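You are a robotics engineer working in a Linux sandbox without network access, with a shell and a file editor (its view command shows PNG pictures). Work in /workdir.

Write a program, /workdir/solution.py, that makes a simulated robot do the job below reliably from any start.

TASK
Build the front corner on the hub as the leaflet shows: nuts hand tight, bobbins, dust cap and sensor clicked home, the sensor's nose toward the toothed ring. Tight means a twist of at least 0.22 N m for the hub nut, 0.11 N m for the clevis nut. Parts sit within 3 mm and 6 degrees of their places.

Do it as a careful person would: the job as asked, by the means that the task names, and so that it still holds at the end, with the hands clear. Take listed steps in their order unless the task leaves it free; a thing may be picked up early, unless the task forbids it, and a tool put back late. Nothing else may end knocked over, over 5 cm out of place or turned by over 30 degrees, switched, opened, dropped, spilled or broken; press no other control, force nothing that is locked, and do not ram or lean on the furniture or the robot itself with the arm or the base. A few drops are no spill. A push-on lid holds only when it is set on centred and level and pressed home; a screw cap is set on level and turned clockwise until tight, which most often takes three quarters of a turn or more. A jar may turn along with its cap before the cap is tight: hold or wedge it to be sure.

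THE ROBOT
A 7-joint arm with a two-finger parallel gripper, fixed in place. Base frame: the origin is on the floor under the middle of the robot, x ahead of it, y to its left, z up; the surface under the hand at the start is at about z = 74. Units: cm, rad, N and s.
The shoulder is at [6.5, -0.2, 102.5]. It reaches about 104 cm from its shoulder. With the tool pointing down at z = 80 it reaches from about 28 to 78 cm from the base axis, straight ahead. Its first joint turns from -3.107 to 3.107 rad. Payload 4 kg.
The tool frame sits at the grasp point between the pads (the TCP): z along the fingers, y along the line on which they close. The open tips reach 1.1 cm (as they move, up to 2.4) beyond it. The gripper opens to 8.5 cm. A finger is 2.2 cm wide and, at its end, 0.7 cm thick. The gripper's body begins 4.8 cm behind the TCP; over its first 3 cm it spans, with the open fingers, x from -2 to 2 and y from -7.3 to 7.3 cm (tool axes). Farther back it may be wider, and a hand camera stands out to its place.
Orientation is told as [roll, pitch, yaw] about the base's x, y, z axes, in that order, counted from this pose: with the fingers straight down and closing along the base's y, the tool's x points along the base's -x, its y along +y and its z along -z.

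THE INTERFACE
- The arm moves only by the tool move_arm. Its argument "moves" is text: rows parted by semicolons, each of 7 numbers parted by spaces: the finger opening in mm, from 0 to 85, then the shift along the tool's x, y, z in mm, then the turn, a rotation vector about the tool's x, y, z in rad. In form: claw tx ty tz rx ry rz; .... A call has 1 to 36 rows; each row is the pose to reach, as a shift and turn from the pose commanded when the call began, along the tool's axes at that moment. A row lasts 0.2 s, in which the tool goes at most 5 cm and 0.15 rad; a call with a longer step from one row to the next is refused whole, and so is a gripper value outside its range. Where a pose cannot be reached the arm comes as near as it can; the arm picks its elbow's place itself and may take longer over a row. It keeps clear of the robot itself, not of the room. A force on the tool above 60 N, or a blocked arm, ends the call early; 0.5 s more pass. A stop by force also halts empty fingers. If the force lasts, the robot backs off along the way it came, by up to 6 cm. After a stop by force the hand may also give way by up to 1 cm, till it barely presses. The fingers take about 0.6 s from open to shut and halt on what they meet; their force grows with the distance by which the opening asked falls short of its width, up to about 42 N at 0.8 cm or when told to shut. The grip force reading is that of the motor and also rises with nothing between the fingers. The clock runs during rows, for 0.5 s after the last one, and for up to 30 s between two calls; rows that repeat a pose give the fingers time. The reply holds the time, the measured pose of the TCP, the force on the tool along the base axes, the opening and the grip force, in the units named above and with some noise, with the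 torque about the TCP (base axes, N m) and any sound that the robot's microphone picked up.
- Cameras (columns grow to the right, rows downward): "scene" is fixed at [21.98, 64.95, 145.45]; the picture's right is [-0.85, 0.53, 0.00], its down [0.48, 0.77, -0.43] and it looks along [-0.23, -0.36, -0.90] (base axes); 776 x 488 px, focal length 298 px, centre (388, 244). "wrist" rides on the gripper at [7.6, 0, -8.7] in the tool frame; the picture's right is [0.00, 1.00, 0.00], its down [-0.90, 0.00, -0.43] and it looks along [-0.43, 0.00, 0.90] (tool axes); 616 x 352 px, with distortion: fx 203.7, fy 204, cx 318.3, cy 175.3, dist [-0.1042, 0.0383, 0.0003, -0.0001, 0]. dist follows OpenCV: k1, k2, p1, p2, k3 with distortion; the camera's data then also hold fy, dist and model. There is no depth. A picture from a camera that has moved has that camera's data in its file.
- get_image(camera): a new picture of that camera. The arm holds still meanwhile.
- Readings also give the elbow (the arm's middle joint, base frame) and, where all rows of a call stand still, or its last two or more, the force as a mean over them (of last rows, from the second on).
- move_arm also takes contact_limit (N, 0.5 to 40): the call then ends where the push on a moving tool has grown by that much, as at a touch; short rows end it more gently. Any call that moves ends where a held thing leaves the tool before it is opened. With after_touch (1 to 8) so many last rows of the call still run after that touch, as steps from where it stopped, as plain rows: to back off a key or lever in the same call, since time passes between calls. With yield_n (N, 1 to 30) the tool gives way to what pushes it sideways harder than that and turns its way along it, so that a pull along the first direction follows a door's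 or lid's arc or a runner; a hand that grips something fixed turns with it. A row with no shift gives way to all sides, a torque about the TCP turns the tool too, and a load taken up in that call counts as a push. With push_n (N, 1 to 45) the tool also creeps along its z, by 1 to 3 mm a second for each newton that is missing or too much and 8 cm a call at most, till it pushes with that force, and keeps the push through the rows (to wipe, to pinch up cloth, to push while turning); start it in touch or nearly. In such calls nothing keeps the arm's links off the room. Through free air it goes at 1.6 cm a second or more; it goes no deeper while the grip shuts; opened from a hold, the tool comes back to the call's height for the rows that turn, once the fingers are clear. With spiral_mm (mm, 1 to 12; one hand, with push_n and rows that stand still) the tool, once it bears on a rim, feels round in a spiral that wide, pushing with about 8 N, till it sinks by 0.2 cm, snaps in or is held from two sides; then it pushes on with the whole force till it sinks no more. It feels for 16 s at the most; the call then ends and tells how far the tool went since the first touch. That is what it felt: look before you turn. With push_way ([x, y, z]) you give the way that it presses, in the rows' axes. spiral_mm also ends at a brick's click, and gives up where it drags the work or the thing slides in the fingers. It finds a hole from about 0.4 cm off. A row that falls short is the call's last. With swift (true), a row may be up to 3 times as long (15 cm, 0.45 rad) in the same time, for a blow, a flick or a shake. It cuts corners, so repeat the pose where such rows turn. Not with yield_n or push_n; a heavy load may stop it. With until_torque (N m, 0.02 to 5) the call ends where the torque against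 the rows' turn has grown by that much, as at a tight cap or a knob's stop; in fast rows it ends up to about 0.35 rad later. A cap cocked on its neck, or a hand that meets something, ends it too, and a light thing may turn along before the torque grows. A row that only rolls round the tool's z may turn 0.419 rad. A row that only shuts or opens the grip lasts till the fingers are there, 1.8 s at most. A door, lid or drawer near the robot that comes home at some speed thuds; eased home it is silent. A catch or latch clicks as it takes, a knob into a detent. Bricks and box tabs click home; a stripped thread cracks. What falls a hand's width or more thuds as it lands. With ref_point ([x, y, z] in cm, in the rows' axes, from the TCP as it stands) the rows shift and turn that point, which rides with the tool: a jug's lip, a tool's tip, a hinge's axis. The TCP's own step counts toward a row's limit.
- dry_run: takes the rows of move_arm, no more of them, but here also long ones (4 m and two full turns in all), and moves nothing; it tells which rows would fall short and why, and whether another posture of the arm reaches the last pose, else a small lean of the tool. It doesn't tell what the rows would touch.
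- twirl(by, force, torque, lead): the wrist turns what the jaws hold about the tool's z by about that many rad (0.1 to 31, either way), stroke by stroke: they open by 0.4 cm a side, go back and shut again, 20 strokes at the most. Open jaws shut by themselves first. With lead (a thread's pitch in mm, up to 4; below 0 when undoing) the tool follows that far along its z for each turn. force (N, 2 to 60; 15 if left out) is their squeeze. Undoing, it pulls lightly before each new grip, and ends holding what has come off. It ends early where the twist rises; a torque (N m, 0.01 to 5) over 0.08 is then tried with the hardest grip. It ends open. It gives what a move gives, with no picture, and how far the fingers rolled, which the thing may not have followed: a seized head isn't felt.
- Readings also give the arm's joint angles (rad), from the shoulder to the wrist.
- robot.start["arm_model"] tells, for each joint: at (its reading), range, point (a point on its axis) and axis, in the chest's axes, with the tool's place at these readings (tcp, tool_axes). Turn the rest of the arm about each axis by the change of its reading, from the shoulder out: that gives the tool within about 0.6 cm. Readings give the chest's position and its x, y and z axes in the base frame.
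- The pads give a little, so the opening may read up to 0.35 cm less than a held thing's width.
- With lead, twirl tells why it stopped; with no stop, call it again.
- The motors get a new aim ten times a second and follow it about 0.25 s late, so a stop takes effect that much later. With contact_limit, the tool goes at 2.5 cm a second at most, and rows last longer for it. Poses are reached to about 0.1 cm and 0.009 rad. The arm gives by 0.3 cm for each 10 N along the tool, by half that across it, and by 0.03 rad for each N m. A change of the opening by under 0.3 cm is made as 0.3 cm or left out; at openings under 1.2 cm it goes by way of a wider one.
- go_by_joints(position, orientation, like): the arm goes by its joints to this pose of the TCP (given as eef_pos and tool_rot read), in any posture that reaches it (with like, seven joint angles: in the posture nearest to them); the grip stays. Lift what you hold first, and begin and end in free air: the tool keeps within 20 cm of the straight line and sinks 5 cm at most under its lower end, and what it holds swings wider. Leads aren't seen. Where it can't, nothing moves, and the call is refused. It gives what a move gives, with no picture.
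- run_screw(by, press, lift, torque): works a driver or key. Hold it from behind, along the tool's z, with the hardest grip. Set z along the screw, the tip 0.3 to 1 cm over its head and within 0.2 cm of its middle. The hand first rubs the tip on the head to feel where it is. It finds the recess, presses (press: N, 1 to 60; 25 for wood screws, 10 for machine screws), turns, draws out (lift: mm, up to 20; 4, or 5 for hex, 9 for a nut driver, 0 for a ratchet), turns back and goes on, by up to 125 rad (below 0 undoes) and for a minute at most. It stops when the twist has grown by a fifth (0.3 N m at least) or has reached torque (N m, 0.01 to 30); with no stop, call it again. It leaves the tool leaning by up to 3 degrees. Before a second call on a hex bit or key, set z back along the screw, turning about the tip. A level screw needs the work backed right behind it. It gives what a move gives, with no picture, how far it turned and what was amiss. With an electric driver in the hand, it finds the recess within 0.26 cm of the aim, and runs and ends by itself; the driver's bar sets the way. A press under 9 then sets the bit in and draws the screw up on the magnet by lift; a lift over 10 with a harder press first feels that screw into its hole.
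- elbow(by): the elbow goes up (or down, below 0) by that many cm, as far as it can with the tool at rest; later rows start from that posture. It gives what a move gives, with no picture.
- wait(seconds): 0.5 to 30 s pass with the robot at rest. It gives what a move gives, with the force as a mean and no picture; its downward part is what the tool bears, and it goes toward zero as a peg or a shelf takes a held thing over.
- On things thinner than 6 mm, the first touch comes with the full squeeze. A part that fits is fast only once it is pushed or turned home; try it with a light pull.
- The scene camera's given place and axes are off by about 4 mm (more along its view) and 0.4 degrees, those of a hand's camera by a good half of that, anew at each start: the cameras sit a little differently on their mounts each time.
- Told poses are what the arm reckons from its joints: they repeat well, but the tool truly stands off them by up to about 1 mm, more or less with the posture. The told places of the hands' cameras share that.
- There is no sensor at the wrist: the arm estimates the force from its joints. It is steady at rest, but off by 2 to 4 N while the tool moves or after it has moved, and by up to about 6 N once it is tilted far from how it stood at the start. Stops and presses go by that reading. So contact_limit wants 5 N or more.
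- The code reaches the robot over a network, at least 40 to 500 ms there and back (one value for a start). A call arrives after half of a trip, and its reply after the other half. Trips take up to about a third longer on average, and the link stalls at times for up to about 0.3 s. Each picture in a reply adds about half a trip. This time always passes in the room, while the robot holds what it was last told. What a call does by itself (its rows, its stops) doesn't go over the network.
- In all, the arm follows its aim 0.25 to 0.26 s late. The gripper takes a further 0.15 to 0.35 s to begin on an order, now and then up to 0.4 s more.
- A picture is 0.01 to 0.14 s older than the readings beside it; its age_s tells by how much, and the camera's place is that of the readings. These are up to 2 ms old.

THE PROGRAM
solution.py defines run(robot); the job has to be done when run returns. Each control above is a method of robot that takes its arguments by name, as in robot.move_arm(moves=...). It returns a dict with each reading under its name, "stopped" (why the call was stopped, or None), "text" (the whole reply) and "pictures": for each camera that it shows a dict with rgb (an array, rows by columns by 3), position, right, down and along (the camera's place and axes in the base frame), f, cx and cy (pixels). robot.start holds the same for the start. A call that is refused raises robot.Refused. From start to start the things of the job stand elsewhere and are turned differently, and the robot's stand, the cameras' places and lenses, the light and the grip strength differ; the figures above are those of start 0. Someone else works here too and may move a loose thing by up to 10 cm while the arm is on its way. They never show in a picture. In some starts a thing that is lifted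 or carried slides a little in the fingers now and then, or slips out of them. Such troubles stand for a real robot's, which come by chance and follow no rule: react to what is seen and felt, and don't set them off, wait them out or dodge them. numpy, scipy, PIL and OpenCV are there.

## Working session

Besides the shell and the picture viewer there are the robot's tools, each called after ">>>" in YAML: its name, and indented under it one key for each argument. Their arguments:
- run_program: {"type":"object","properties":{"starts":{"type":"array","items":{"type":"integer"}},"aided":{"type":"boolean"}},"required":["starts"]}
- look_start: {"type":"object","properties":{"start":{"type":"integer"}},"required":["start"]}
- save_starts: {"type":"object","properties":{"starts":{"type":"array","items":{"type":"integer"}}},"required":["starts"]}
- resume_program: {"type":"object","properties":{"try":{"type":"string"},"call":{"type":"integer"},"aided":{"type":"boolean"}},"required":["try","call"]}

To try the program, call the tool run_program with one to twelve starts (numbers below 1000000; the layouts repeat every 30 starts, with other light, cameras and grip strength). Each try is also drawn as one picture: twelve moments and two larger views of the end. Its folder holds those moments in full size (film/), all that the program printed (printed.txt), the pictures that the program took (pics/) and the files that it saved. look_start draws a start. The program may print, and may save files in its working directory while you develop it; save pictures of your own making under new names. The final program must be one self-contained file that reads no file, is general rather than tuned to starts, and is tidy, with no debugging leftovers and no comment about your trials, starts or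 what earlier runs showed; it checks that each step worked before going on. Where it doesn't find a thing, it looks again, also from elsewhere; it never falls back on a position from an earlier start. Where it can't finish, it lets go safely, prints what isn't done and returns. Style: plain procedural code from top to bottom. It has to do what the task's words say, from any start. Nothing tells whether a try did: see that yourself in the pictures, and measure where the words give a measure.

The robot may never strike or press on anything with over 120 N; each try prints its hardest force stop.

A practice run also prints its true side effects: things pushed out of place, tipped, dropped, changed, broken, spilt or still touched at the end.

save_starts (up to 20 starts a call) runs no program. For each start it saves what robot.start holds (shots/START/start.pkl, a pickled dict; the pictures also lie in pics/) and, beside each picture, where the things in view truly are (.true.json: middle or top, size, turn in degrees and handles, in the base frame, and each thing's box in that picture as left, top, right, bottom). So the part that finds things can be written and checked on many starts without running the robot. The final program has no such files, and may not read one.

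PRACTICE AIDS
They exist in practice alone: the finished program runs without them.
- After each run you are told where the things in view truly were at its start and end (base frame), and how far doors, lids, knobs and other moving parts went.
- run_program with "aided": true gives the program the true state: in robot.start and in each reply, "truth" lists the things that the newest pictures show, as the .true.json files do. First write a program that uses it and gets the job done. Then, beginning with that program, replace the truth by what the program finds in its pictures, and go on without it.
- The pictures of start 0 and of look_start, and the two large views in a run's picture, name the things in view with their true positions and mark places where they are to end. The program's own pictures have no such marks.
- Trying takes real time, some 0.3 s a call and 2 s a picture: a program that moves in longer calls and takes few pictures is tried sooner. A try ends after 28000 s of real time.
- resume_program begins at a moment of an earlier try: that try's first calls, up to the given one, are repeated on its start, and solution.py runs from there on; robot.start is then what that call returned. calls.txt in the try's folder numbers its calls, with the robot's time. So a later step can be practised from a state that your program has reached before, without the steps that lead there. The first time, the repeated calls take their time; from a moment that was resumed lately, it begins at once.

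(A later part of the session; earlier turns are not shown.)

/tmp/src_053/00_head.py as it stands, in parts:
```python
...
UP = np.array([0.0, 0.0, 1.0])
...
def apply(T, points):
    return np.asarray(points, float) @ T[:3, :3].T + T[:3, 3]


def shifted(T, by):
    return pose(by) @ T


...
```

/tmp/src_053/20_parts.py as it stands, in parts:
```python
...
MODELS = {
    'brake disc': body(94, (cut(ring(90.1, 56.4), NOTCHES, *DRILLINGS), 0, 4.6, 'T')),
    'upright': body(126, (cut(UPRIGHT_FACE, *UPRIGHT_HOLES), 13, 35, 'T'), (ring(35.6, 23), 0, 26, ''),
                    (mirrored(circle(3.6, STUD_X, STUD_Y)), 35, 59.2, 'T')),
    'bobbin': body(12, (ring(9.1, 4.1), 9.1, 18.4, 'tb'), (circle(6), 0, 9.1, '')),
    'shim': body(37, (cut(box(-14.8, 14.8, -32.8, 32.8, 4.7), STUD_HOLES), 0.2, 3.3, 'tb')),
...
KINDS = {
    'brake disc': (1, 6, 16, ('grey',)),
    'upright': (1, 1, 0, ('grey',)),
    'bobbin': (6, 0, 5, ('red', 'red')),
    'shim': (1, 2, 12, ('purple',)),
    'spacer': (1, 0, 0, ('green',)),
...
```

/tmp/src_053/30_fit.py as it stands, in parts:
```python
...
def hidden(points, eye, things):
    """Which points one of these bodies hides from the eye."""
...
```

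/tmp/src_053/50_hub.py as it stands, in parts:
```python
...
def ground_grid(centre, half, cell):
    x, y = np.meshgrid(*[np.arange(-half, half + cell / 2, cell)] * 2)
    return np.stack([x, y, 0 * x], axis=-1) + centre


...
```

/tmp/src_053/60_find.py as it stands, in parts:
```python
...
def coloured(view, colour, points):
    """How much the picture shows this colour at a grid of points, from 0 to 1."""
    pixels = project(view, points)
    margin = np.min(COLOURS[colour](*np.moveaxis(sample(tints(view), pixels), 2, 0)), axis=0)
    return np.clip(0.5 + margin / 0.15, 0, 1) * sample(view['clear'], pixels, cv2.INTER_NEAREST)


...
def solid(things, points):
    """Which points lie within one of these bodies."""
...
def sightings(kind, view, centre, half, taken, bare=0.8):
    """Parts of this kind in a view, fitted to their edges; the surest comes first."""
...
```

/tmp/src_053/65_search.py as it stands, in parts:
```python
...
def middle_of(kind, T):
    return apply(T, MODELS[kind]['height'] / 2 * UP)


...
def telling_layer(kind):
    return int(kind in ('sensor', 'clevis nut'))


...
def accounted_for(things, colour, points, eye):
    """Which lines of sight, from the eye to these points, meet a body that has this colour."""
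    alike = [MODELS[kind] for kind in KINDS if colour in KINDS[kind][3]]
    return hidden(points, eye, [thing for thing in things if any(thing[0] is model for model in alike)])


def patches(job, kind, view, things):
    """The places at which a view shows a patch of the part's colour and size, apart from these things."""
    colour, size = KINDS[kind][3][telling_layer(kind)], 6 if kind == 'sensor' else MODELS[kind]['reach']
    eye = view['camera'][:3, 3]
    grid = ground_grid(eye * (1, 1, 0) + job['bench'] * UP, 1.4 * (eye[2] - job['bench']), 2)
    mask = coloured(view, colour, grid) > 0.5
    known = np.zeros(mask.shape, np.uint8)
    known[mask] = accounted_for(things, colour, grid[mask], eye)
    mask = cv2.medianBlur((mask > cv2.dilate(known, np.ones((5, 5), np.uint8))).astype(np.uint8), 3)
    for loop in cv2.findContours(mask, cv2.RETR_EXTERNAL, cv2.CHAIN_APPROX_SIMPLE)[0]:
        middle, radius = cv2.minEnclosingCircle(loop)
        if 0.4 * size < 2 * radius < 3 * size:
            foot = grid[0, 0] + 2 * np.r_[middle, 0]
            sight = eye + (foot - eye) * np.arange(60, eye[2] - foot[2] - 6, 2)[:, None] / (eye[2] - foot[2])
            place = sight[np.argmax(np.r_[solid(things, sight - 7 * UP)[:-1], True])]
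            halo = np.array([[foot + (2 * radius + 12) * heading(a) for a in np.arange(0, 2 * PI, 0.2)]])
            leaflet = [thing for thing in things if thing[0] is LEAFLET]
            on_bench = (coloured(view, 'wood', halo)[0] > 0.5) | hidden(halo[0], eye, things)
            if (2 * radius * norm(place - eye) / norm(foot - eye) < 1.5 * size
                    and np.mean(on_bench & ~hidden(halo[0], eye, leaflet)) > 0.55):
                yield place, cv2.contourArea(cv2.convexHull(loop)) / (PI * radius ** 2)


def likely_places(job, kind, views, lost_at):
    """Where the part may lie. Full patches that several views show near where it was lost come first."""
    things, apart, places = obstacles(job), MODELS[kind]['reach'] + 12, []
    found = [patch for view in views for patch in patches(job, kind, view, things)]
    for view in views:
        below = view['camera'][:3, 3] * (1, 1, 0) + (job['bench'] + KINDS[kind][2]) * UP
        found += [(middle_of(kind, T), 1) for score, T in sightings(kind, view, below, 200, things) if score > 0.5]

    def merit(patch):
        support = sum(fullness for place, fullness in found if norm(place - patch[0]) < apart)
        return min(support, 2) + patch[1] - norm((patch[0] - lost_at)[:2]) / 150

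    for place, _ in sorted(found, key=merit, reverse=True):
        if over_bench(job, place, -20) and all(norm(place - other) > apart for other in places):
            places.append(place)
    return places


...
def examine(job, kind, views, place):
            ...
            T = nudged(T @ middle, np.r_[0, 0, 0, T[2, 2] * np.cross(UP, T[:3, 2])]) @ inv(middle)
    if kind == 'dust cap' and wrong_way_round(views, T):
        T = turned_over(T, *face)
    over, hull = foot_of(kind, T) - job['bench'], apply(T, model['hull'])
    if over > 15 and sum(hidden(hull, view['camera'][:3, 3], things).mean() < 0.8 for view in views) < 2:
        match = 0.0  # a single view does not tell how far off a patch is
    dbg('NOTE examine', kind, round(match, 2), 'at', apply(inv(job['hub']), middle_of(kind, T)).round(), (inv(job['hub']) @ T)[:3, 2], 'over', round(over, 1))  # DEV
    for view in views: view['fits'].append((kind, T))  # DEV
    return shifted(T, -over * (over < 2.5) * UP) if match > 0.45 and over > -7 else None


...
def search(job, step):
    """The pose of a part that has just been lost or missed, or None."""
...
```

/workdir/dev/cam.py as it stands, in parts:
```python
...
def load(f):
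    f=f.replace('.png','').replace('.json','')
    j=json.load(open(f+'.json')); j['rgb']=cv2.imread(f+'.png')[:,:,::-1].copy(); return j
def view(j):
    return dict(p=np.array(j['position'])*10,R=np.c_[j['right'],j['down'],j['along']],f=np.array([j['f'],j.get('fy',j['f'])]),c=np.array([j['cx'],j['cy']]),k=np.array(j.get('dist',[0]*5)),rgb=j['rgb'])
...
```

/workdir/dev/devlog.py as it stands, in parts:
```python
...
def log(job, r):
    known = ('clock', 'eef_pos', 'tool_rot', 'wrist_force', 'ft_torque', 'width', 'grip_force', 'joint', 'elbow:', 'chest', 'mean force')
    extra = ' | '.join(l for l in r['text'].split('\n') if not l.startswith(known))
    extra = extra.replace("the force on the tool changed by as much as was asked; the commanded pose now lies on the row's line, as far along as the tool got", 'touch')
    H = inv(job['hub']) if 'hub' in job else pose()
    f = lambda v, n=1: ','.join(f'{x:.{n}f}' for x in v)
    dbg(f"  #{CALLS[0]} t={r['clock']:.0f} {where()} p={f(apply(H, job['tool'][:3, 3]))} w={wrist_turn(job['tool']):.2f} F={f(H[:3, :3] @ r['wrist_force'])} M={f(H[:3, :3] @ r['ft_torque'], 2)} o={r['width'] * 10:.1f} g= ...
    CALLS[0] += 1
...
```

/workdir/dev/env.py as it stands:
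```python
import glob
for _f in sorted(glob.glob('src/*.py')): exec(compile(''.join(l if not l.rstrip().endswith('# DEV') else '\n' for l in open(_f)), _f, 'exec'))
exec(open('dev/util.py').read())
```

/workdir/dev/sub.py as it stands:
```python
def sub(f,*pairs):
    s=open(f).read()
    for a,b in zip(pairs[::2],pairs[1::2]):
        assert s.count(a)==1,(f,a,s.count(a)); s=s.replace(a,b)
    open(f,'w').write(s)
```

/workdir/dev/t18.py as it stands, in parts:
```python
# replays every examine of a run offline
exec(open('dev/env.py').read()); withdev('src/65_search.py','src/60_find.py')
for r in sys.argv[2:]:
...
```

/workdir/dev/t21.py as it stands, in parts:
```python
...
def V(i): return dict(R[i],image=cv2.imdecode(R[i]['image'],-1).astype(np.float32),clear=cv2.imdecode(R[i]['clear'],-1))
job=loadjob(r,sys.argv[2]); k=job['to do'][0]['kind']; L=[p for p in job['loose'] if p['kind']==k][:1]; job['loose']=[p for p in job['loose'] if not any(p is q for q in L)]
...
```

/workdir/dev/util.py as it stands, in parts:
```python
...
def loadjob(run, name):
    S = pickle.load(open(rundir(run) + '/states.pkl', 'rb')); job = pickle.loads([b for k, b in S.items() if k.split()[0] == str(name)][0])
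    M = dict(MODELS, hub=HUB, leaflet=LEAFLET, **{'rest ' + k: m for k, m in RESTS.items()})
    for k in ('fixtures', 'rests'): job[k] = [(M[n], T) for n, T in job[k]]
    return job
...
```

```bash
cd /workdir && grep -H "NOTE examine" runs/04[0-9]*/log.txt runs/05*/log.txt | grep "toothed\|seal\|clevis [-0-9]" | sed 's/runs\///; s/\/log.txt:NOTE examine//' | cut -c1-150 | head -90
```

```text
041_start45 seal ring -0.44 at [ 223. -131.  -17.] [-0.54 -0.84  0.  ] over -42.0
041_start45 seal ring 0.83 at [ 65. -10.  13.] [0.68 0.68 0.29] over -11.4
041_start45 seal ring 0.39 at [109.   1.  35.] [-0.28 -0.96  0.  ] over 10.1
041_start45 seal ring -0.74 at [  -3.  136. -181.] [-0.91  0.21  0.35] over -205.1
041_start45 seal ring 1.02 at [  0.   0. 113.] [-0.03  0.2   0.98] over 105.3
041_start46 toothed ring 1.04 at [ 114. -170.    5.] [0. 0. 1.] over -0.2
041_start46 clevis 0.63 at [-53.  56.  59.] [-0.94  0.33  0.  ] over 25.2
041_start46 clevis 0.29 at [-53.  54.  52.] [-0.86  0.07  0.5 ] over 16.3
041_start46 clevis 1.11 at [ -98. -102.   12.] [ 0.01 -0.2   0.98] over -0.1
042_start48 toothed ring 1.08 at [ 160. -129.    5.] [0. 0. 1.] over -0.3
042_start58 seal ring -0.4 at [ 253. -159.  -20.] [0.08 1.   0.  ] over -45.2
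042_start58 seal ring 0.82 at [  0.   0. 112.] [0.   0.24 0.97] over 103.8
044_start63 seal ring 1.17 at [-185. -109.    3.] [0. 0. 1.] over 0.3
044_start65 toothed ring 1.01 at [  42. -149.    5.] [-0.  0.  1.] over -0.0
044_start82 clevis 1.05 at [ 311. -130.    6.] [0. 0. 1.] over -0.2
048_start101 toothed ring 1.03 at [  86. -159.    5.] [0. 0. 1.] over -0.1
048_start101 clevis 1.09 at [ 264. -141.    6.] [0. 0. 1.] over -0.2
048_start115 seal ring 1.15 at [-186. -185.    4.] [ 0. -0.  1.] over 1.3
048_start116 seal ring 1.18 at [-168. -181.    3.] [0. 0. 1.] over 0.8
048_start118 toothed ring 0.61 at [  1.  -0. 106.] [-0. -0.  1.] over 101.1
048_start119 toothed ring 1.0 at [ 141. -176.    4.] [0. 0. 1.] over -0.5
048_start120 toothed ring 1.04 at [ 146. -128.    4.] [ 0. -0.  1.] over -0.6
051_start100 seal ring 1.18 at [-141. -176.    3.] [0. 0. 1.] over 0.7
053_start130 seal ring 1.17 at [-247.  -69.    3.] [0. 0. 1.] over 0.8
053_start145 clevis 1.12 at [189. -73.   6.] [0. 0. 1.] over -0.1
053_start146 toothed ring -0.27 at [-14.  59. 127.] [-0.76 -0.65 -0.  ] over 99.6
053_start146 toothed ring -0.43 at [ 2. -3. 96.] [ 0.7  -0.66  0.25] over 68.2
053_start146 toothed ring -0.76 at [ 230. -150.  -25.] [-0.4  -0.92  0.  ] over -53.0
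053_start146 toothed ring 0.08 at [-60.  41.  39.] [ 0.87 -0.49  0.  ] over 10.9
053_start146 toothed ring 0.53 at [19. -9. 87.] [-0.57  0.7   0.43] over 59.6
053_start146 toothed ring 0.0 at [-1. -4. 68.] [ 0.65 -0.67  0.35] over 40.1
053_start146 toothed ring 0.75 at [  6.  21. 105.] [-0.9  -0.35  0.25] over 76.5
053_start146 toothed ring -0.37 at [  2.  -9. 103.] [ 0.07 -1.    0.  ] over 74.7
053_start146 toothed ring 0.17 at [-62.  44.  47.] [-0.9   0.44  0.  ] over 19.4
053_start146 toothed ring -0.73 at [ 236. -145.  -25.] [-0.08 -1.   -0.  ] over -52.6
053_start146 toothed ring 0.32 at [ -6.  14. 113.] [ 0.61 -0.76  0.22] over 84.5
053_start146 toothed ring 0.0 at [-50.  52.  36.] [ 0.74 -0.67 -0.  ] over 8.9
053_start146 toothed ring 0.22 at [ 68. -22.  35.] [-0.97  0.06  0.23] over 7.5
053_start146 toothed ring -0.05 at [  6.   6. 102.] [ 0.73 -0.51  0.45] over 75.8
053_start146 toothed ring 0.0 at [-4. -9. 70.] [-0.42 -0.91  0.  ] over 42.4
053_start146 toothed ring 0.07 at [-59. -42.  16.] [-0.31 -0.92  0.24] over -12.3
053_start146 toothed ring 0.2 at [80.  2. 51.] [0.59 0.43 0.68] over 28.0
053_start146 toothed ring 0.2 at [41. 39. 35.] [0.97 0.26 0.  ] over 6.8
053_start146 toothed ring 0.35 at [-45.  46.  27.] [ 0.49 -0.87  0.  ] over 0.3
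053_start146 toothed ring -0.22 at [-10.   9.  99.] [0.96 0.29 0.  ] over 71.4
```

```bash
cd /workdir && cat > dev/t22.py <<'EOF'
# share of each accepted examine result that lies within other things
exec(open('dev/env.py').read())
import glob
for d in sorted(glob.glob('runs/04[1-9]*')+glob.glob('runs/05*')):
    r=d[5:]
    try: lines=open(d+'/log.txt').readlines()
    except: continue
    if not any(l.startswith('NOTE examine') for l in lines): continue
    R=pickle.load(open(d+'/views.pkl','rb')); pics=[]
    for l in lines:
        if l.startswith('== '):
            try: job=loadjob(r,l.split()[1])
            except Exception as e: break
        if m:=re.search(r'picture (\d+)',l): pics.append(int(m[1]))
        if l.startswith('NOTE examine') and float(re.search(r'(-?\d\.\d+) at',l)[1])>0.4:
            k,T=R[pics[-1]]['fits'][-1]; hull=apply(T,MODELS[k]['hull'])
            s=[solid(job['fixtures'],hull+z*UP).mean() for z in (0,3,5)]
            if max(s)>0.02: print(r,l[13:].strip()[:90],np.round(s,2))
EOF
python3 dev/t22.py; cat dev/drop.py
```

```text
041_start45 seal ring 0.83 at [ 65. -10.  13.] [0.68 0.68 0.29] over -11.4 [0.22 0.23 0.25]
041_start45 seal ring 1.02 at [  0.   0. 113.] [-0.03  0.2   0.98] over 105.3 [0.13 0.13 0.13]
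041_start46 clevis 0.63 at [-53.  56.  59.] [-0.94  0.33  0.  ] over 25.2 [0.11 0.17 0.14]
042_start58 seal ring 0.82 at [  0.   0. 112.] [0.   0.24 0.97] over 103.8 [0.17 0.17 0.17]
044_start61 sensor 0.89 at [ 46.   0. 104.] [ 0. -0.  1.] over 86.2 [0.04 0.04 0.04]
044_start63 sensor 0.82 at [ 45.   1. 104.] [0. 0. 1.] over 85.8 [0.04 0.04 0.04]
044_start81 sensor 0.75 at [ 58. -44.  32.] [ 0.74  0.07 -0.67] over 14.9 [0.04 0.14 0.18]
044_start81 sensor 0.6 at [93. 23. 75.] [0.06 0.8  0.6 ] over 60.6 [0.03 0.03 0.03]
044_start81 sensor 0.88 at [ 45.   0. 104.] [0. 0. 1.] over 86.3 [0.04 0.04 0.04]
045_start106 clevis nut 0.51 at [-80. -21. 117.] [0. 0. 1.] over 111.2 [0.07 0.07 0.07]
048_start118 upright 0.98 at [-7.  2. 96.] [-0.24  0.06  0.97] over 55.8 [0.04 0.02 0.02]
048_start118 toothed ring 0.61 at [  1.  -0. 106.] [-0. -0.  1.] over 101.1 [0.08 0.08 0.08]
048_start120 bobbin 0.83 at [-29. -46.  54.] [0.41 0.8  0.43] over 45.1 [0.03 0.   0.  ]
051_start101 clevis nut 0.55 at [-48.   8.  23.] [-0.22 -0.76  0.61] over 13.8 [0.22 0.13 0.07]
051_start101 clevis nut 0.99 at [  0.   4. 145.] [0.05 0.79 0.6 ] over 136.3 [0.06 0.   0.  ]
051_start115 clevis nut 1.0 at [ -5.   5. 137.] [-0.2   0.72  0.66] over 128.1 [0.54 0.26 0.19]
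051_start118 clevis nut 0.83 at [39. 24. 51.] [0.75 0.62 0.23] over 42.4 [0.07 0.02 0.  ]
051_start118 clevis nut 1.0 at [ -0.   5. 121.] [0.07 0.59 0.8 ] over 112.4 [1. 1. 1.]
051_start118 clevis nut 1.0 at [  0.   4. 146.] [-0.33 -0.58  0.75] over 136.8 [0.04 0.   0.  ]
051_start118 clevis nut 1.0 at [  0.   3. 143.] [0.13 0.77 0.63] over 134.5 [0.13 0.04 0.  ]
051_start118 clevis nut 0.99 at [  1.   4. 146.] [ 0.22 -0.66  0.72] over 136.6 [0.04 0.   0.  ]
053_start146 toothed ring 0.53 at [19. -9. 87.] [-0.57  0.7   0.43] over 59.6 [0.58 0.52 0.5 ]
053_start146 toothed ring 0.75 at [  6.  21. 105.] [-0.9  -0.35  0.25] over 76.5 [0.37 0.35 0.33]
# forces one drop on the way to the seat for the kinds in DROPS
_travel = travel; DROPPED = set(); RNG = []
def travel(job, goal):
    n = len(job['to do'])
    if sys._getframe(1).f_code.co_name != 'put_on' or n in DROPPED or 20 - n not in DROPS: return _travel(job, goal)
    if not RNG: RNG.append(np.random.default_rng(int(job['hub'][0, 3] * 100)))
    DROPPED.add(n); kind = job['taken']['kind']
    rows = []; real = globals()['drive']; globals()['drive'] = lambda j, r, g: rows.extend(r + [g] * 5)
    _travel(job, goal); globals()['drive'] = real
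    k = int((len(rows) - 5) * RNG[0].uniform(0.0, 0.95)); rows = [within_reach(T) for T in rows[:k + 3]]
    if k > 30: real(job, rows[:k - 20], rows[k - 20]); rows = rows[k - 20:]; k = 20
    w = min(GRIPS[kind][0] + 5, 85); begin = job['aim']
    text = '; '.join(' '.join(f'{v:.5f}' for v in np.r_[job['claw'] if i < k else w, twist_between(pose(), inv(begin) @ T)]) for i, T in enumerate(rows))
    note(job, job['robot'].move_arm(moves=text)); job['held'] = None; job['claw'] = w
    raise Setback(f"FORCED drop at {apply(inv(job['hub']), job['tool'][:3, 3]).round()}")
```

```bash
cd /workdir && cat src/70_pick.py
```

```text
# ---------------------------------------------------------------- taking a part

# The width between the pads, the height of the fingertips over the part's underside, and the
# directions, in the part's frame, in which the camera's side of the hand may point.
ANY_WAY, ON_FLATS, LENGTHWISE = range(0, 360, 15), range(30, 360, 60), (0, 180)
GRIPS = {
    'brake disc': (34.5, -4, ON_FLATS),
    'upright': (71.3, 13, [way + aside for way in LENGTHWISE for aside in (0, -15, 15, -30, 30)]),
    'bobbin': (19, 11.5, ANY_WAY),
    'shim': (66, -3, LENGTHWISE),
    'spacer': (38.7, 2, ANY_WAY),
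    'hub nut': (41, 2, ON_FLATS),
    'dust cap': (32, 2, ANY_WAY),
    'clevis': (66, 2, LENGTHWISE),
    'seal ring': (50, 2.5, ANY_WAY),
    'toothed ring': (56, 2, ANY_WAY),
    'bearing': (55, 2, ANY_WAY),
    'sensor': (15.8, 16, LENGTHWISE),
    'clevis nut': (13.8, 2, ON_FLATS),
}
DISC_BAND = 72.75
SEAL_SQUEEZED = 43.0
SHALLOW = 1.0  # where the tips cannot pass a thin part's underside, they go this low and then bear on its support
IMPOSSIBLE = 100.0

# Upright or hard-squeezing fingers ride up over a shim that lies on a flat top; the corners of tilted ones hold it.
PINCH_TILT, PINCH_SQUEEZE = 0.45, 3.0


def room(things, points, under):
    """How far these points stay from the bodies, up to 12 mm. Points so far under an overhang are clear of it."""
    least = 12.0
    for model, T in things:
        if norm(points[:, :2] - T[:2, 3]).min() < 1.5 * model['reach'] + 12:
            x, y, z = apply(inv(T), points).T
            for shape, bottom, top, _ in model['layers']:
                least = np.min(shape(x, y)[(bottom - under < z) & (z < top + 0.5)], initial=least)
    return least


def awkwardness(tool, opening, things, slanting=False):
    """The cost of a pose of the hand that comes straight down, or slanting along its fingers."""
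    points = np.vstack([hand_points(opening) - back * UP for back in range(0, 60 if slanting else 1, 6)])
    cramped = 12 - room(things, apply(tool, points), 3 if slanting else np.inf)
    return (wrist_turn(tool) ** 2 / 3 + 6 * lean_of(tool) + cramped ** 2 / 12
            + IMPOSSIBLE * (not reachable(tool) or cramped > 14.5))


def seatings(job, step, held):
    """The tool poses that would put a part, held like this, on its seat."""
    repeats = KINDS[step['kind']][1] or 24
    return [job[step['base']] @ step['seat'] @ flat(yaw=2 * PI * k / repeats) @ inv(held) for k in range(repeats)]


def plan_seating(job, step, held):
    """The least awkward tool pose that seats a held part, and how awkward it is."""
    best, opening = (np.inf, None), GRIPS[step['kind']][0] + 4
    rim = MODELS[step['kind']]['points'][::8] * (1.3, 1.3, 1)
    for tool in sorted(seatings(job, step, held), key=lambda tool: abs(wrist_turn(tool))):
        if wrist_turn(tool) ** 2 / 3 < best[0]:
            cost = awkwardness(shifted(tool, (step['short'] + 5) * UP), opening, job['fixtures'])
            hover = shifted(tool, (step['entry'] + 3) * UP)
            cost += 10 * hidden(apply(hover @ held, rim), (hover @ CAMERA_ON_TOOL)[:3, 3], job['fixtures'][:1]).mean()
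            cost += IMPOSSIBLE * (stretch(hover) > ARM_SPAN - 25 * (lean_of(hover) > 0.1))
            best = min(best, (cost, tool), key=lambda plan: plan[0])
    return best


def grips_on(kind, T, tips, least_tilt, most_tilt):
    """The tool poses that grip a standing part, tilted about the closing line as little as the arm's reach allows."""
    width, _, ways = GRIPS[kind]
    for yaw in np.radians(ways):
        for aside in (-DISC_BAND, DISC_BAND) if kind == 'brake disc' else (0,):
            for tilt in np.arange(least_tilt, most_tilt, 0.03):
                corner = tips + 11 * np.sin(tilt) * np.sign(tips)
                tool = T @ flat(yaw=yaw) @ hand_at((5 * np.tan(tilt), aside, corner), 0, tilt) @ flat(z=-tip_reach(width))
                if reachable(tool) and (kind == 'brake disc' or stretch(tool) < ARM_SPAN - 9):
                    yield tool
                    break


def failures_at(job, tool):
    """How often a grip like this one has been tried in this step."""
    return sum(norm(twist_between(tool, tried) * (1, 1, 1, 30, 30, 30)) < 9 for tried in job['grips tried'])


def plan_grip(job, part, step):
    """The tool pose and the opening for taking a part so that it can also be seated, or None."""
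    kind, things, plans = part['kind'], obstacles(job), []
    width, deep, _ = GRIPS[kind]
    heavy = kind == 'brake disc'  # it levers itself out of tilted fingers
    for tips in {deep, max(deep, SHALLOW)}:
        if standing(part['pose']) and part['pose'][2, 3] + tips > job['bench'] - 1:
            tilts = (0, 0.2) if heavy else (PINCH_TILT * (tips > deep), 0.8)
            for tool in grips_on(kind, part['pose'], tips, *tilts):
                cost = (norm((tool - job['tool'])[:2, 3]) / 100 + abs(wrap(yaw_of(tool) - yaw_of(job['tool']))) / 2
                        + 20 * (tips > deep) + 400 * heavy * lean_of(inv(tool) @ part['pose'])
                        + 12 * failures_at(job, tool) ** (2 - heavy))
                for play in (16, 8):
                    opening = min(width + play, 85)
                    plans.append((awkwardness(tool, opening, things) + cost + 16 / play, tool, opening))
    best = np.inf, None
    for cost, tool, opening in sorted(plans, key=lambda plan: plan[0]):
        if cost < min(best[0], IMPOSSIBLE * (1 + heavy)):
            cost += min(plan_seating(job, step, inv(tool) @ part['pose'])[0], IMPOSSIBLE / 2)
            best = min(best, (cost, (tool, opening)), key=lambda plan: plan[0])
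    dbg('    plan', kind, round(best[0], 1), 'lean', best[1] and round(lean_of(best[1][0]), 2))  # DEV
    return best[1]


def look_closely(job, part):
    """Measures a listed part anew from the present pose."""
    view = look(job)
    found = sightings(part['kind'], view, part['pose'][:3, 3], 110, job['fixtures'] + loose_bodies(job), 0.3)
    dbg('    close', part['kind'], [(round(s, 2), twist_between(part['pose'], T).round(2)) for s, T in found[:2]])  # DEV
    if not found or found[0][0] < 0.45:
        raise Setback(f"the {part['kind']} is not where it was seen")
    part['pose'] = min((T for score, T in found if score > 0.6 * found[0][0]), key=lambda T: norm((T - part['pose'])[:2, 3]))
    view['fits'].append((part['kind'], part['pose']))  # DEV


def close_on(job, part, tool, width, excess):
    """Shuts the fingers on a part. job['held'] is then its pose in the tool's frame."""
    job['grips tried'].append(tool)
    dbg('    miss', twist_between(tool, job['tool']) * [1, 1, 1, 1e3, 1e3, 1e3])  # DEV
    if (inv(tool) @ job['tool'])[2, 3] < -3:
        raise Setback(f"the fingers met something on their way to the {part['kind']}")
    if part['kind'] == 'shim' and lean_of(inv(tool) @ part['pose']) > 0.8 * PINCH_TILT:
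        set_claw(job, width + PINCH_SQUEEZE)
        set_claw(job, width - PINCH_SQUEEZE)
    else:
        set_claw(job, SEAL_SQUEEZED if part['kind'] == 'seal ring' and width > SEAL_SQUEEZED else 0)
    if not (job['claw'] or width) - 5 < job['opening'] < width + excess or job['reply']['grip_force'] < 0.7:
        raise Setback(f"the fingers did not close well on the {part['kind']}")
    job['held'], job['taken'] = inv(tool) @ part['pose'], part
    job['held'][[0, 2], 3] = (inv(job['tool']) @ part['pose'])[[0, 2], 3]


def take(job, part, step):
    """Grips a part the way it is to be fitted. Tells whether there is such a grip."""
    (width, deep, _), plan = GRIPS[part['kind']], plan_grip(job, part, step)
    for _ in range(4 if plan and part['listed'] else 0):
        tool, job['claw'] = plan
        travel(job, shifted(tool, 55 * UP))
        look_closely(job, part)
        plan = plan_grip(job, part, step)
        if not plan or (norm((plan[0] - tool)[:3, 3]) < 10 and abs(wrap(yaw_of(plan[0]) - yaw_of(tool))) < 0.6):
            break
    if not plan:
        return False
    (tool, job['claw']), axis = plan, part['pose'][:3, 2]
    if part['listed']:
        move(job, shifted(tool, 50 * UP), shifted(tool, 35 * axis))
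        move(job, shifted(tool, 22 * axis), step=10)
    else:
        feel_down_to(job, shifted(tool, 30 * axis))
    shallow = deep < 0 < apply(inv(part['pose']) @ tool, tip_reach(width) * UP)[2]
    lower(job, (job['tool'] - tool)[:3, 3] @ axis + 3 * shallow, 8, -axis)
    close_on(job, part, tool, width, 3)
    return True


def held_pose(job, kind, view):
    """How the part lies in the fingers now, or None; it may have slid or turned between the pads."""
    model, held = MODELS[kind], job['held']
    if job['claw'] == SEAL_SQUEEZED:
        shape, *rest = model['layers'][0]
        model = body(30, (lambda x, y: shape(x / 1.02, y * GRIPS[kind][0] / job['opening']), *rest))
        held = held @ flat(yaw=np.arctan2(-held[1, 0], held[1, 1]))
    own = [dict(view, camera=inv(view['tool']) @ view['camera'])]
    roll = 0 if kind == 'sensor' else 0.2  # its nose may be out of sight
    loosely, closely = (4, 0.5, 2, 0.02, 0.15, roll), (2, 0.4, 0.3, 0.005, 0.008, roll / 2)
    turns, spins = ((0, -0.3, 0.3), (0,)) if kind in ROUND else ((0, -0.12, 0.12, -0.26, 0.26), (0, -0.15, 0.15))
    guesses = [pose((x, 0, 15), (0, turn, 0)) @ flat(z=-15) @ held @ flat(yaw=spin)
               for x in (0, -6, 6, -12, 12) for spin in spins for turn in turns]
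    seen, agreement = fit(model, held, own, loosely, 2.5)
    for guess in guesses:
        if agreement < 0.88:
            seen, agreement = max((seen, agreement), fit(model, guess, own, loosely), key=lambda result: result[1])
    change = twist_between(held, seen)
    dbg('    held', kind, round(agreement, 2), change * [1, 1, 1, 1e3, 1e3, 1e3], seen[:3, 3])  # DEV
    view['fits'].append((kind, view['tool'] @ seen)); view['held'] = held  # DEV
    if agreement < 0.6 or job['opening'] < 4:
        return None
    unslid, support = fit(model, nudged(held, change * (0, 0, 0, 0, 0, 1)), own, closely, 2.5)
    dbg('      closely', round(support, 2), twist_between(held, unslid) * [1, 1, 1, 1e3, 1e3, 1e3])  # DEV
    return unslid if support > agreement - 0.08 and norm((unslid - held)[:3, 3]) < 1.2 else seen


def let_go(job, kind):
    """Opens the fingers a little and draws them up past the part."""
    set_claw(job, max(GRIPS[kind][0], job['opening'] - 1) + (4.5 if kind == 'brake disc' else 8))
    away = (job['aim'] - job['aim'] @ job['held'])[:3, 3] * (1, 1, 0) * 0.03 * (kind == 'brake disc')
    job['held'] = None
    move(job, shifted(job['aim'], away + 5 * UP), shifted(job['aim'], away + 28 * UP), step=10)


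# ---------------------------------------------------------------- setting a part to rights

def holds_on(kind, T):
    """Where a part can be held however it lies: the place, the yaw of the hand and the width between the pads."""
    height, (across, tips, ways) = MODELS[kind]['height'], GRIPS[kind]
    waist, head = apply(T, ((tips + height) / 2 + 1.5) * UP), np.arctan2(T[1, 2], T[0, 2])
    if kind not in ROUND:
        level = [side * axis for axis in T[:3, :3].T for side in (-1, 1) if abs(axis[2]) < 0.5]
        for frame in [flat(*middle_of(kind, T), np.arctan2(-x, y)) @ flat(by) for x, y, _ in level for by in (0, -18, 18)]:
            x, y, _ = apply(inv(frame) @ T, MODELS[kind]['hull']).T
            y = y[abs(x) < max(11, abs(x).min() + 1)]
            yield apply(frame, (0, (y.min() + y.max()) / 2, 0)), yaw_of(frame), np.ptp(y)
    elif lean_of(T) < 0.55:
        yield from [(waist, yaw_of(T) + yaw, across) for yaw in np.radians(ways[::1 + len(ways) // 24])]
    else:
        yield from [(waist, head + turn, across) for turn in (0, PI)]
        yield from [(middle_of(kind, T), head + turn, height) for turn in (-PI / 2, PI / 2)]


def any_grips(kind, T):
    """Tool poses at several tilts for each of those holds, with the width between the pads."""
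    thin = kind == 'shim'
    for middle, yaw, width in holds_on(kind, T):
        for tilt in (-PINCH_TILT, PINCH_TILT, 0.8, 1.1) if thin else (-0.45, 0, 0.3, 0.6, 0.9, 1.15):
            ends = hand_at(middle, yaw, tilt) @ flat(z=6)
            spare = ends[2, 3] - 11 * abs(np.sin(tilt)) - foot_of(kind, T)
            for gap in (-1,) if thin else (0.7, 3):
                yield shifted(ends, max(gap - spare, 0) * UP) @ flat(z=-tip_reach(width)), width


def righting(kind, held):
    """The tilt of the hand that best stands up a part held like this, and the quarter turns then still to go."""
    if abs(held[1, 2]) > 0.7:
        return 0.0, 1
    slant = np.arctan2(held[0, 2], -held[2, 2])
    turns = next(turns for turns in (0, -1, 1, 2) if -0.6 < wrap(slant + turns * PI / 2) < 1.35)
    return np.clip(wrap(slant + turns * PI / 2), -0.5, 1.25), abs(turns)


def retrieve(job, part):
    """Takes a part that has fallen over or lies in a tight spot."""
    kind, things, plans = part['kind'], obstacles(job), []
    either_way_up = not (kind in (*CLICKING, 'upright') or standing(part['pose']) or job['turning over'])
    for T in [part['pose']] + either_way_up * [turned_over(part['pose'], 0, MODELS[kind]['height'])]:
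        for tool, width in any_grips(kind, T):
            depth = middle_of(kind, T)[2] - apply(tool, tip_reach(width) * UP)[2]
            cost = 12 * (righting(kind, inv(tool) @ T)[1] + failures_at(job, tool) + 2 * (abs(wrist_turn(tool)) > 2)) - depth
            plans += [(awkwardness(tool, width + play, things, True) + cost + 16 / play, tool, width, play)
                      for play in (16, 8) if reachable(tool) and reachable(tool @ flat(z=-60)) and width + play <= 85]
    if not plans or kind == 'brake disc':
        raise Setback(f'the {kind} is out of reach')
    _, tool, width, play = min(plans, key=lambda plan: plan[0])
    dbg('NOTE retrieve', round(_, 1), 'tilt', round(np.arcsin(tool[2, 0]), 2), 'wrist', round(wrist_turn(tool), 2), 'width', width)  # DEV
    job['claw'] = width + play
    feel_down_to(job, tool @ flat(z=-60))
    lower(job, 60, 8, tool[:3, 2])
    close_on(job, part, tool, width, 8)
    move(job, shifted(tool, 3 * UP), shifted(tool @ flat(z=-60), 3 * UP), step=15)


def free_place(job, kind):
    """The tool pose that has the held part on the bare bench, well within reach and as upright as can be."""
    things, held = obstacles(job), job['held']
    tilt, turns = righting(kind, held)
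    sideways = 1.4 * (held[2, 2] > -0.7 and abs(held[1, 2]) < 0.7)  # the hand tilts most freely across the arm
    height = -min(foot_of(kind, hand_at((0, 0, 0), 0, tilt) @ held),
                  apply(hand_at((0, 0, 0), 0, tilt), hand_points(job['opening']))[:, 2].min())
    places = [apply(job['hub'], (along, outward, height)) for along in range(-400, 560, 25)
              for outward in range(-170, 121, 25)]
    tools = [hand_at(at, bearing_of(at) + turn, tilt) for at in places for turn in np.arange(-1.75, 1.8, 0.35)]
    tools.sort(key=lambda T: abs(norm(T[:2, 3] - SHOULDER[:2]) - 490) / 50 + 3 * (abs(wrist_turn(T)) - sideways) ** 2
               - turns * min(norm((T - job['hub'])[:2, 3]), 300) / 30)
    for margin in (35, 20, 8):
        for tool in tools:
            rim = apply(tool @ held, MODELS[kind]['hull'])
            if (over_bench(job, rim, 25) and reachable(tool) and not covered(things, rim, margin).any()
                    and room(things, apply(tool, hand_points(min(job['opening'] + 20, 85))), np.inf) > margin / 4):
                return tool
    return job['taken']['pose'] @ inv(held)


def lay_down(job, kind):
    """Puts the held part down, to be taken anew: the disc where it came from, any other on the bench."""
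    back = kind == 'brake disc'
    tool = job['taken']['pose'] @ inv(job['held']) if back else free_place(job, kind)
    travel(job, shifted(tool, 45 * UP))
    held = held_pose(job, kind, look(job)) if standing(tool @ job['held']) else None
    if held is not None:
        tool, job['held'] = tool @ job['held'] @ inv(held), held
    place = tool @ job['held']
    dbg('NOTE lay', 'tilt', round(np.arcsin(tool[2, 0]), 2), 'wrist', round(wrist_turn(tool), 2), apply(inv(job['hub']), place[:3, 3]).round(), place[2, 2].round(2))  # DEV
    move(job, shifted(tool, 16 * UP), step=10)
    lower(job, 17.5)
    let_go(job, kind)
    if held is not None and lean_of(place) < 0.15:
        place = flat(*place[:2, 3], place[2, 3] if back else job['bench'], yaw_of(place))
        job['loose'].insert(0, dict(kind=kind, pose=place, listed=True))
```

```bash
cd /workdir && cat dev/sub.py && python3 - <<'EOF'
exec(open('dev/sub.py').read())
sub('src/65_search.py',
'''def patches(job, kind, view, things):
    """The places at which a view shows a patch of the part's colour and size, apart from these things."""
    colour, size = KINDS[kind][3][telling_layer(kind)], 6 if kind == 'sensor' else MODELS[kind]['reach']
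    eye = view['camera'][:3, 3]
    grid = ground_grid(eye * (1, 1, 0) + job['bench'] * UP, 1.4 * (eye[2] - job['bench']), 2)
    mask = coloured(view, colour, grid) > 0.5
    known = np.zeros(mask.shape, np.uint8)
    known[mask] = accounted_for(things, colour, grid[mask], eye)
    mask = cv2.medianBlur((mask > cv2.dilate(known, np.ones((5, 5), np.uint8))).astype(np.uint8), 3)
    for loop in cv2.findContours(mask, cv2.RETR_EXTERNAL, cv2.CHAIN_APPROX_SIMPLE)[0]:
''',
'''def stray_outlines(view, colour, grid, things):
    """The outlines of what has this colour: first without the things of that colour, then without any of them."""
    mask, eye = coloured(view, colour, grid) > 0.5, view['camera'][:3, 3]
    for left_out in (accounted_for(things, colour, grid[mask], eye), hidden(grid[mask], eye, things)):
        known = np.zeros(mask.shape, np.uint8)
        known[mask] = left_out
        stray = cv2.medianBlur(np.uint8(mask > cv2.dilate(known, np.ones((5, 5), np.uint8))), 3)
        yield from cv2.findContours(stray, cv2.RETR_EXTERNAL, cv2.CHAIN_APPROX_SIMPLE)[0]


def patches(job, kind, view, things):
    """The places at which a view shows a patch of the part's colour and size, and how full each patch is."""
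    colour, size = KINDS[kind][3][telling_layer(kind)], 6 if kind == 'sensor' else MODELS[kind]['reach']
    eye = view['camera'][:3, 3]
    grid = ground_grid(eye * (1, 1, 0) + job['bench'] * UP, 1.4 * (eye[2] - job['bench']), 2)
    for loop in stray_outlines(view, colour, grid, things):
''',
'''        found += [(middle_of(kind, T), 1) for score, T in sightings(kind, view, below, 200, things) if score > 0.5]
''',
'''        seen = sightings(kind, view, below, 200, things, 0.5)
        found += [(middle_of(kind, T), 0.5 + score) for score, T in seen if score > 0.4]
''',
'''    return shifted(T, -over * (over < 2.5) * UP) if match > 0.45 and over > -7 else None
''',
'''    possible = over > -7 and solid(things, hull).mean() < 0.3
    return shifted(T, -over * (over < 2.5) * UP) if match > 0.45 and possible else None
''')
EOF
cat >> dev/t21.py <<'EOF'
views=[V(i) for i in map(int,sys.argv[3:])]
print([apply(H,p).round().tolist() for p in likely_places(job,k,views,apply(job['hub'],(45,-41,0)))])
EOF
python3 dev/t21.py 053_start146 12 64 65 66; python3 dev/t21.py 053_start146 12 73 74 75 76 77 78
```

```text
def sub(f,*pairs):
    s=open(f).read()
    for a,b in zip(pairs[::2],pairs[1::2]):
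        assert s.count(a)==1,(f,a,s.count(a)); s=s.replace(a,b)
    open(f,'w').write(s)
64 [([-97.0, -2.0, 84.0], 0.05), ([-82.0, -31.0, 102.0], 0.52), ([-26.0, -2.0, 98.0], 0.44), ([-8.0, 12.0, 110.0], 0.28), ([-7.0, -22.0, 106.0], 0.24), ([6.0, 18.0, 106.0], 0.68), ([10.0, -4.0, 140.0], 0.88), ([52.0, -61.0, 52.0], 0.39), ([217.0, -127.0, 10.0], 0.34), ([78.0, -99.0, 6.0], 0.47)]
   sight []
65 [([-77.0, -22.0, 108.0], 0.13), ([12.0, -24.0, 102.0], 0.45), ([230.0, -133.0, 6.0], 0.42), ([237.0, -137.0, 6.0], 0.76), ([75.0, -99.0, 6.0], 0.69)]
   sight [(np.float64(0.4), [76.0, -100.0, 0.0])]
66 [([13.0, -2.0, 108.0], 0.53), ([22.0, 11.0, 104.0], 0.37), ([24.0, 24.0, 82.0], 0.16), ([15.0, -20.0, 104.0], 0.25), ([11.0, -34.0, 82.0], 0.29), ([235.0, -137.0, 6.0], 0.85), ([69.0, -97.0, 6.0], 0.45)]
   sight []
[[76.0, -100.0, 5.0], [10.0, -4.0, 140.0], [-26.0, -2.0, 98.0], [11.0, -34.0, 82.0], [24.0, 24.0, 82.0], [235.0, -137.0, 6.0], [52.0, -61.0, 52.0], [-82.0, -31.0, 102.0]]
73 [([-4.0, -35.0, 86.0], 0.35), ([82.0, -100.0, 6.0], 0.59)]
   sight [(np.float64(0.12), [79.0, -100.0, -0.0])]
74 [([-69.0, -81.0, 15.0], 0.19), ([219.0, -131.0, 17.0], 0.27), ([236.0, -137.0, 7.0], 0.86), ([74.0, -98.0, 7.0], 0.66), ([234.0, -136.0, 7.0], 0.45)]
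   sight [(np.float64(0.44), [74.0, -99.0, 0.0])]
75 [([236.0, -137.0, 7.0], 0.86), ([251.0, -135.0, 17.0], 0.42), ([77.0, -93.0, 7.0], 0.45), ([237.0, -137.0, 7.0], 0.43)]
   sight []
76 [([139.0, 223.0, 10.0], 0.46)]
   sight []
77 [([-86.0, 17.0, 52.0], 0.7), ([-42.0, 49.0, 52.0], 0.57), ([72.0, -99.0, 8.0], 0.42)]
   sight []
78 [([-3.0, 27.0, 103.0], 0.28), ([-11.0, 8.0, 121.0], 0.49)]
   sight []
[[74.0, -99.0, 5.0], [236.0, -137.0, 7.0], [-11.0, 8.0, 121.0], [-86.0, 17.0, 52.0], [-4.0, -35.0, 86.0], [-42.0, 49.0, 52.0], [-69.0, -81.0, 15.0], [139.0, 223.0, 10.0]]
```

```bash
cd /workdir; cat src/80_place.py
```

```text
# ---------------------------------------------------------------- fitting a part

PALM_OVER_SPINDLE = 88.0  # the TCP's least height over the bench while the spindle is between the fingers

# How far aside, high and leaning these parts may look on their seats. The next part presses a seal or a bearing
# down, and the count of its turns tells more about a small nut than a picture does.
LEEWAY = {'seal ring': (2.5, 8.5, 0.08), 'bearing': (2.5, 8.5, 0.08), 'upright': (2.5, 2.5, 0.035),
          'clevis nut': (3.5, 4.5, 0.25)}


def measure_base(job, step, view, hiding):
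    """The pose of what the part is fitted to, as this very view shows it."""
    model = MODELS.get(step['base'], HUB)
    others = [thing for thing in job['fixtures'] if thing[0] is not model and thing[0] is not LEAFLET]
    seen, agreement = fit(model, job[step['base']], [view], (1, 1, 0.2, 0, 0, 0.01), 2.5, others + hiding)
    dbg('    base', round(agreement, 2), (twist_between(pose(), inv(job[step['base']]) @ seen) * [1, 1, 1, 1e3, 1e3, 1e3])[[0, 1, 2, 5]])  # DEV
    view['fits'].append((step['base'], seen))  # DEV
    return seen if agreement > 0.6 else job[step['base']]


def line_up(job, step):
    """Brings the held part just above where it engages. Returns the tool pose that would seat it."""
    kind = step['kind']
    tightest = pose((110, 0, 13) if kind == 'upright' else (0, 0, 0))
    for turn in range(5):
        view = look(job)
        held = held_pose(job, kind, view)
        if held is None:
            raise Setback(f'the {kind} is not in the fingers as it was')
        if norm((held - job['held'])[:3, 3]) > 1.5 or norm(twist_between(job['held'], held)[3:5]) > 0.06:
            job['held'] = held
            if kind == 'clevis nut':  # its stud guides it too little to make up for that
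                raise Setback(f'the {kind} has slid in the fingers')
        seen = {**job, step['base']: measure_base(job, step, view, [(MODELS[kind], view['tool'] @ held)])}
        tool = min(seatings(seen, step, held), key=lambda T: norm(twist_between(job['tool'], T)[3:]))
        if (awkwardness(shifted(tool, (step['short'] + 5) * UP), job['opening'] + 4, job['fixtures']) >= IMPOSSIBLE
                or not reachable(shifted(tool, step['entry'] * UP))):
            raise Setback(f'the {kind} cannot be fitted the way it is held')
        if kind == 'brake disc':
            tips = flat(z=held[2, 3])  # leaning outward keeps the hand's knuckle off the spindle
            tool = tool @ tips @ pose(turn=(-0.02 * np.sign(held[1, 3]), 0, 0)) @ inv(tips)
        goal = shifted(tool, (step['entry'] + 3) * UP)
        miss = twist_between(goal @ held @ tightest, job['tool'] @ held @ tightest)
        dbg('    off', miss * [1, 1, 1, 1e3, 1e3, 1e3])  # DEV
        if norm(miss[:2]) < 0.4 + 0.1 * turn and abs(miss[2]) < 1.5 and norm(miss[3:]) < 0.02:
            break
        if settle(job, goal, held @ tightest) and norm(miss[3:]) < 0.03 and kind != 'brake disc':
            break
    return tool, held


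def slide_on(job, step, tool, feeling):
    """Lowers the lined-up part, if need be feeling for the way in. Tells whether it went on."""
    floor = job['bench'] + PALM_OVER_SPINDLE * (step['kind'] != 'bobbin')
    enough = max(tool[2, 3] + step['short'], floor)
    slid_up = GRIPS[step['kind']][1] + tip_reach(job['opening']) - job['held'][2, 3]
    spare = (2.5 if step['kind'] in CLICKING else 1.5) + np.clip(slid_up, 0, 4)
    for limit in (6,) if feeling else (6, 10):
        if job['tool'][2, 3] > enough + spare:
            lower(job, job['aim'][2, 3] - max(enough - 4, floor), limit)
            dbg('    left', round(job['tool'][2, 3] - enough, 1))  # DEV
    if feeling and job['tool'][2, 3] > enough + spare:
        send(job, [job['aim']] * 4, push_n=8, spiral_mm=3)
        dbg('    left', round(job['tool'][2, 3] - enough, 1))  # DEV
        send(job, [job['tool']] * 2)
        if job['tool'][2, 3] > enough + spare:
            return slide_on(job, step, tool, False)
    return job['tool'][2, 3] < enough + spare


def take_off(job, step):
    """Draws off a held nut that does not take its thread. It looks the same either way up, but threads only one way."""
    kind = step['kind']
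    lower(job, step['entry'] + 15, 12, UP)
    job['turning over'] = not job['reply']['stopped']
    job['held'] = turned_over(job['held'], 0, MODELS[kind]['height']) if job['turning over'] else None
    raise Setback(f'the {kind} does not take its thread')


def put_on(job, step):
    """Brings the held part onto its seat, or as far as it goes without a push or a turn. Returns the seat."""
    kind = step['kind']
    travel(job, shifted(plan_seating(job, step, job['held'])[1], (step['entry'] + 18) * UP))
    job['clicked'] = job['turning over'] = False
    for attempt in range(4):
        tool, held = line_up(job, step)
        if kind == 'upright':  # once more right over the tall pin, on which it would tip before a touch is felt
            tool, held = line_up(job, dict(step, entry=31))
        if kind == 'brake disc' or slide_on(job, step, tool, attempt > 0):
            if kind in THREADS and (job['tool'] - tool)[2, 3] < step['short'] - 2.6:
                take_off(job, step)
            return tool @ held
        move(job, shifted(job['tool'], (tool - job['tool'])[2, 3] * UP + (step['entry'] + 15) * UP), step=8)
    raise Setback(f'the {kind} does not go on')


def push_down(job, seat):
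    """Runs the fingertips down both sides of the spindle: the seal ring may hang there, cocked about its grip."""
    turn = wrist_turn(job['aim'])
    tool = hand_at(seat[:3, 3] + 110 * UP, yaw_of(job['aim']) - np.copysign(PI / 2, turn))
    job['claw'] = 35
    move(job, shifted(tool, 4 * UP), tool)
    lower(job, 52, 15)
    dbg('    left', round(job['tool'][2, 3] - tool[2, 3] + 52, 1))  # DEV
    move(job, tool, step=20)


def click_home(job, step, seat):
    """Presses on the part's top with shut fingers until it clicks."""
    kind = step['kind']
    tool = hand_at(seat[:3, 3] + (MODELS[kind]['height'] + tip_reach(0)) * UP, yaw_of(job['aim']))
    set_claw(job, 0)
    move(job, shifted(tool, 6 * UP), step=10)
    lower(job, 10)
    dbg('    top at', round(job['tool'][2, 3] - tool[2, 3], 1))  # DEV
    if abs(job['tool'][2, 3] - tool[2, 3] - 1) < 3:
        for force in (20, 33, 45):
            if force == 20 or not job['clicked']:
                send(job, [job['aim']] * 6, push_n=force)
        for _ in range(3):
            if not job['clicked']:
                send(job, [shifted(job['aim'], -2 * UP)] * 3)
    dbg('    top at', round(job['tool'][2, 3] - tool[2, 3], 1))  # DEV
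    move(job, shifted(tool, 10 * UP), step=15)
    if not job['clicked']:
        raise Setback(f'the {kind} did not click')


def screw_down(job, step, seat, left):
    """Runs the nut down by what is left of its thread and tightens it, with less to spare if the fingers slip."""
    kind = step['kind']
    (pitch, tight), (width, tips, _) = THREADS[kind], GRIPS[kind]
    if job['held'] is None:
        flats = yaw_of(job['tool']) + wrap(yaw_of(seat) + PI / 6 - yaw_of(job['tool']), PI / 3)
        feel_down_to(job, hand_at(seat[:3, 3] + (left + tips + tip_reach(width) + 3) * UP, flats))
    set_claw(job, width + 8)
    job['held'] = None
    for _ in range(8):
        tool = hand_at(seat[:3, 3] + (max(left, 0) + tips + tip_reach(width)) * UP, yaw_of(job['tool']))
        send(job, [shifted(tool, 3 * UP)] * 2 + [tool] * 3)
        if left < -4:
            close_on(job, dict(kind=kind, pose=flat(*seat[:3, 3], yaw_of(tool) + PI / 6)), tool, width, 8)
            take_off(job, step)
        torque = tight * (2.05 if left > -1 else 1.45)
        reply = note(job, job['robot'].twirl(by=10 * PI / 3, force=15, torque=torque, lead=pitch))
        job['claw'], left = job['opening'], left - reply['fingers rolled'] * pitch / (2 * PI)
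        dbg('    left', round(left, 2))  # DEV
        if reply['stopped']:
            break
    job['claw'] = width + 20
    send(job, [job['aim']] * 3 + [shifted(job['aim'], rise * UP) for rise in (8, 20, 50, 90)])
    take_posture(job, hand_at(job['aim'][:3, 3], bearing_of(seat[:3, 3])))
    if 'torque asked' not in (reply['stopped'] or '') or left > 2:
        raise Setback(f'the {kind} did not come tight')


def misfit(job, step, T):
    """By how much a part is off its seat, as a share of what is allowed."""
    kind, off = step['kind'], inv(job[step['base']] @ step['seat']) @ T
    aside, height, lean = LEEWAY.get(kind, (2.5, 3.5 if kind in CLICKING else 2.5, 0.08))
    turn = abs(yaw_of(off)) * (kind == 'sensor') / (0.09 if job['clicked'] else 0.045)
    return max(norm(off[:2, 3]) / aside, abs(off[2, 3]) / height, np.arccos(min(off[2, 2], 1)) / lean, turn)


def hover_over(job, kind, T):
    job['claw'] = min(GRIPS[kind][0] + 20, 85)
    travel(job, hand_at(T[:3, 3] + 80 * UP, bearing_of(T[:3, 3])))


def inspect(job, step, expected):
    """Looks whether the part sits on its seat. Returns its pose."""
    kind = step['kind']
    job['claw'] = 85 if kind == 'brake disc' else max(job['claw'], 45)
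    move(job, shifted(job['aim'], (max(expected[2, 3] + 85, job['bench'] + 165) - job['aim'][2, 3]) * UP))
    for closely in (True,) if kind == 'sensor' else (False, True):
        views = look_around(job, expected[:3, 3], MODELS[kind]['reach']) if closely else [look(job)]
        seen = over_seat(job, kind, expected, views, (0, 4, 8))
        if seen is not None and misfit(job, step, seen) < 1:
            return seen
    raise Setback(f'the {kind} does not sit on its seat')
```

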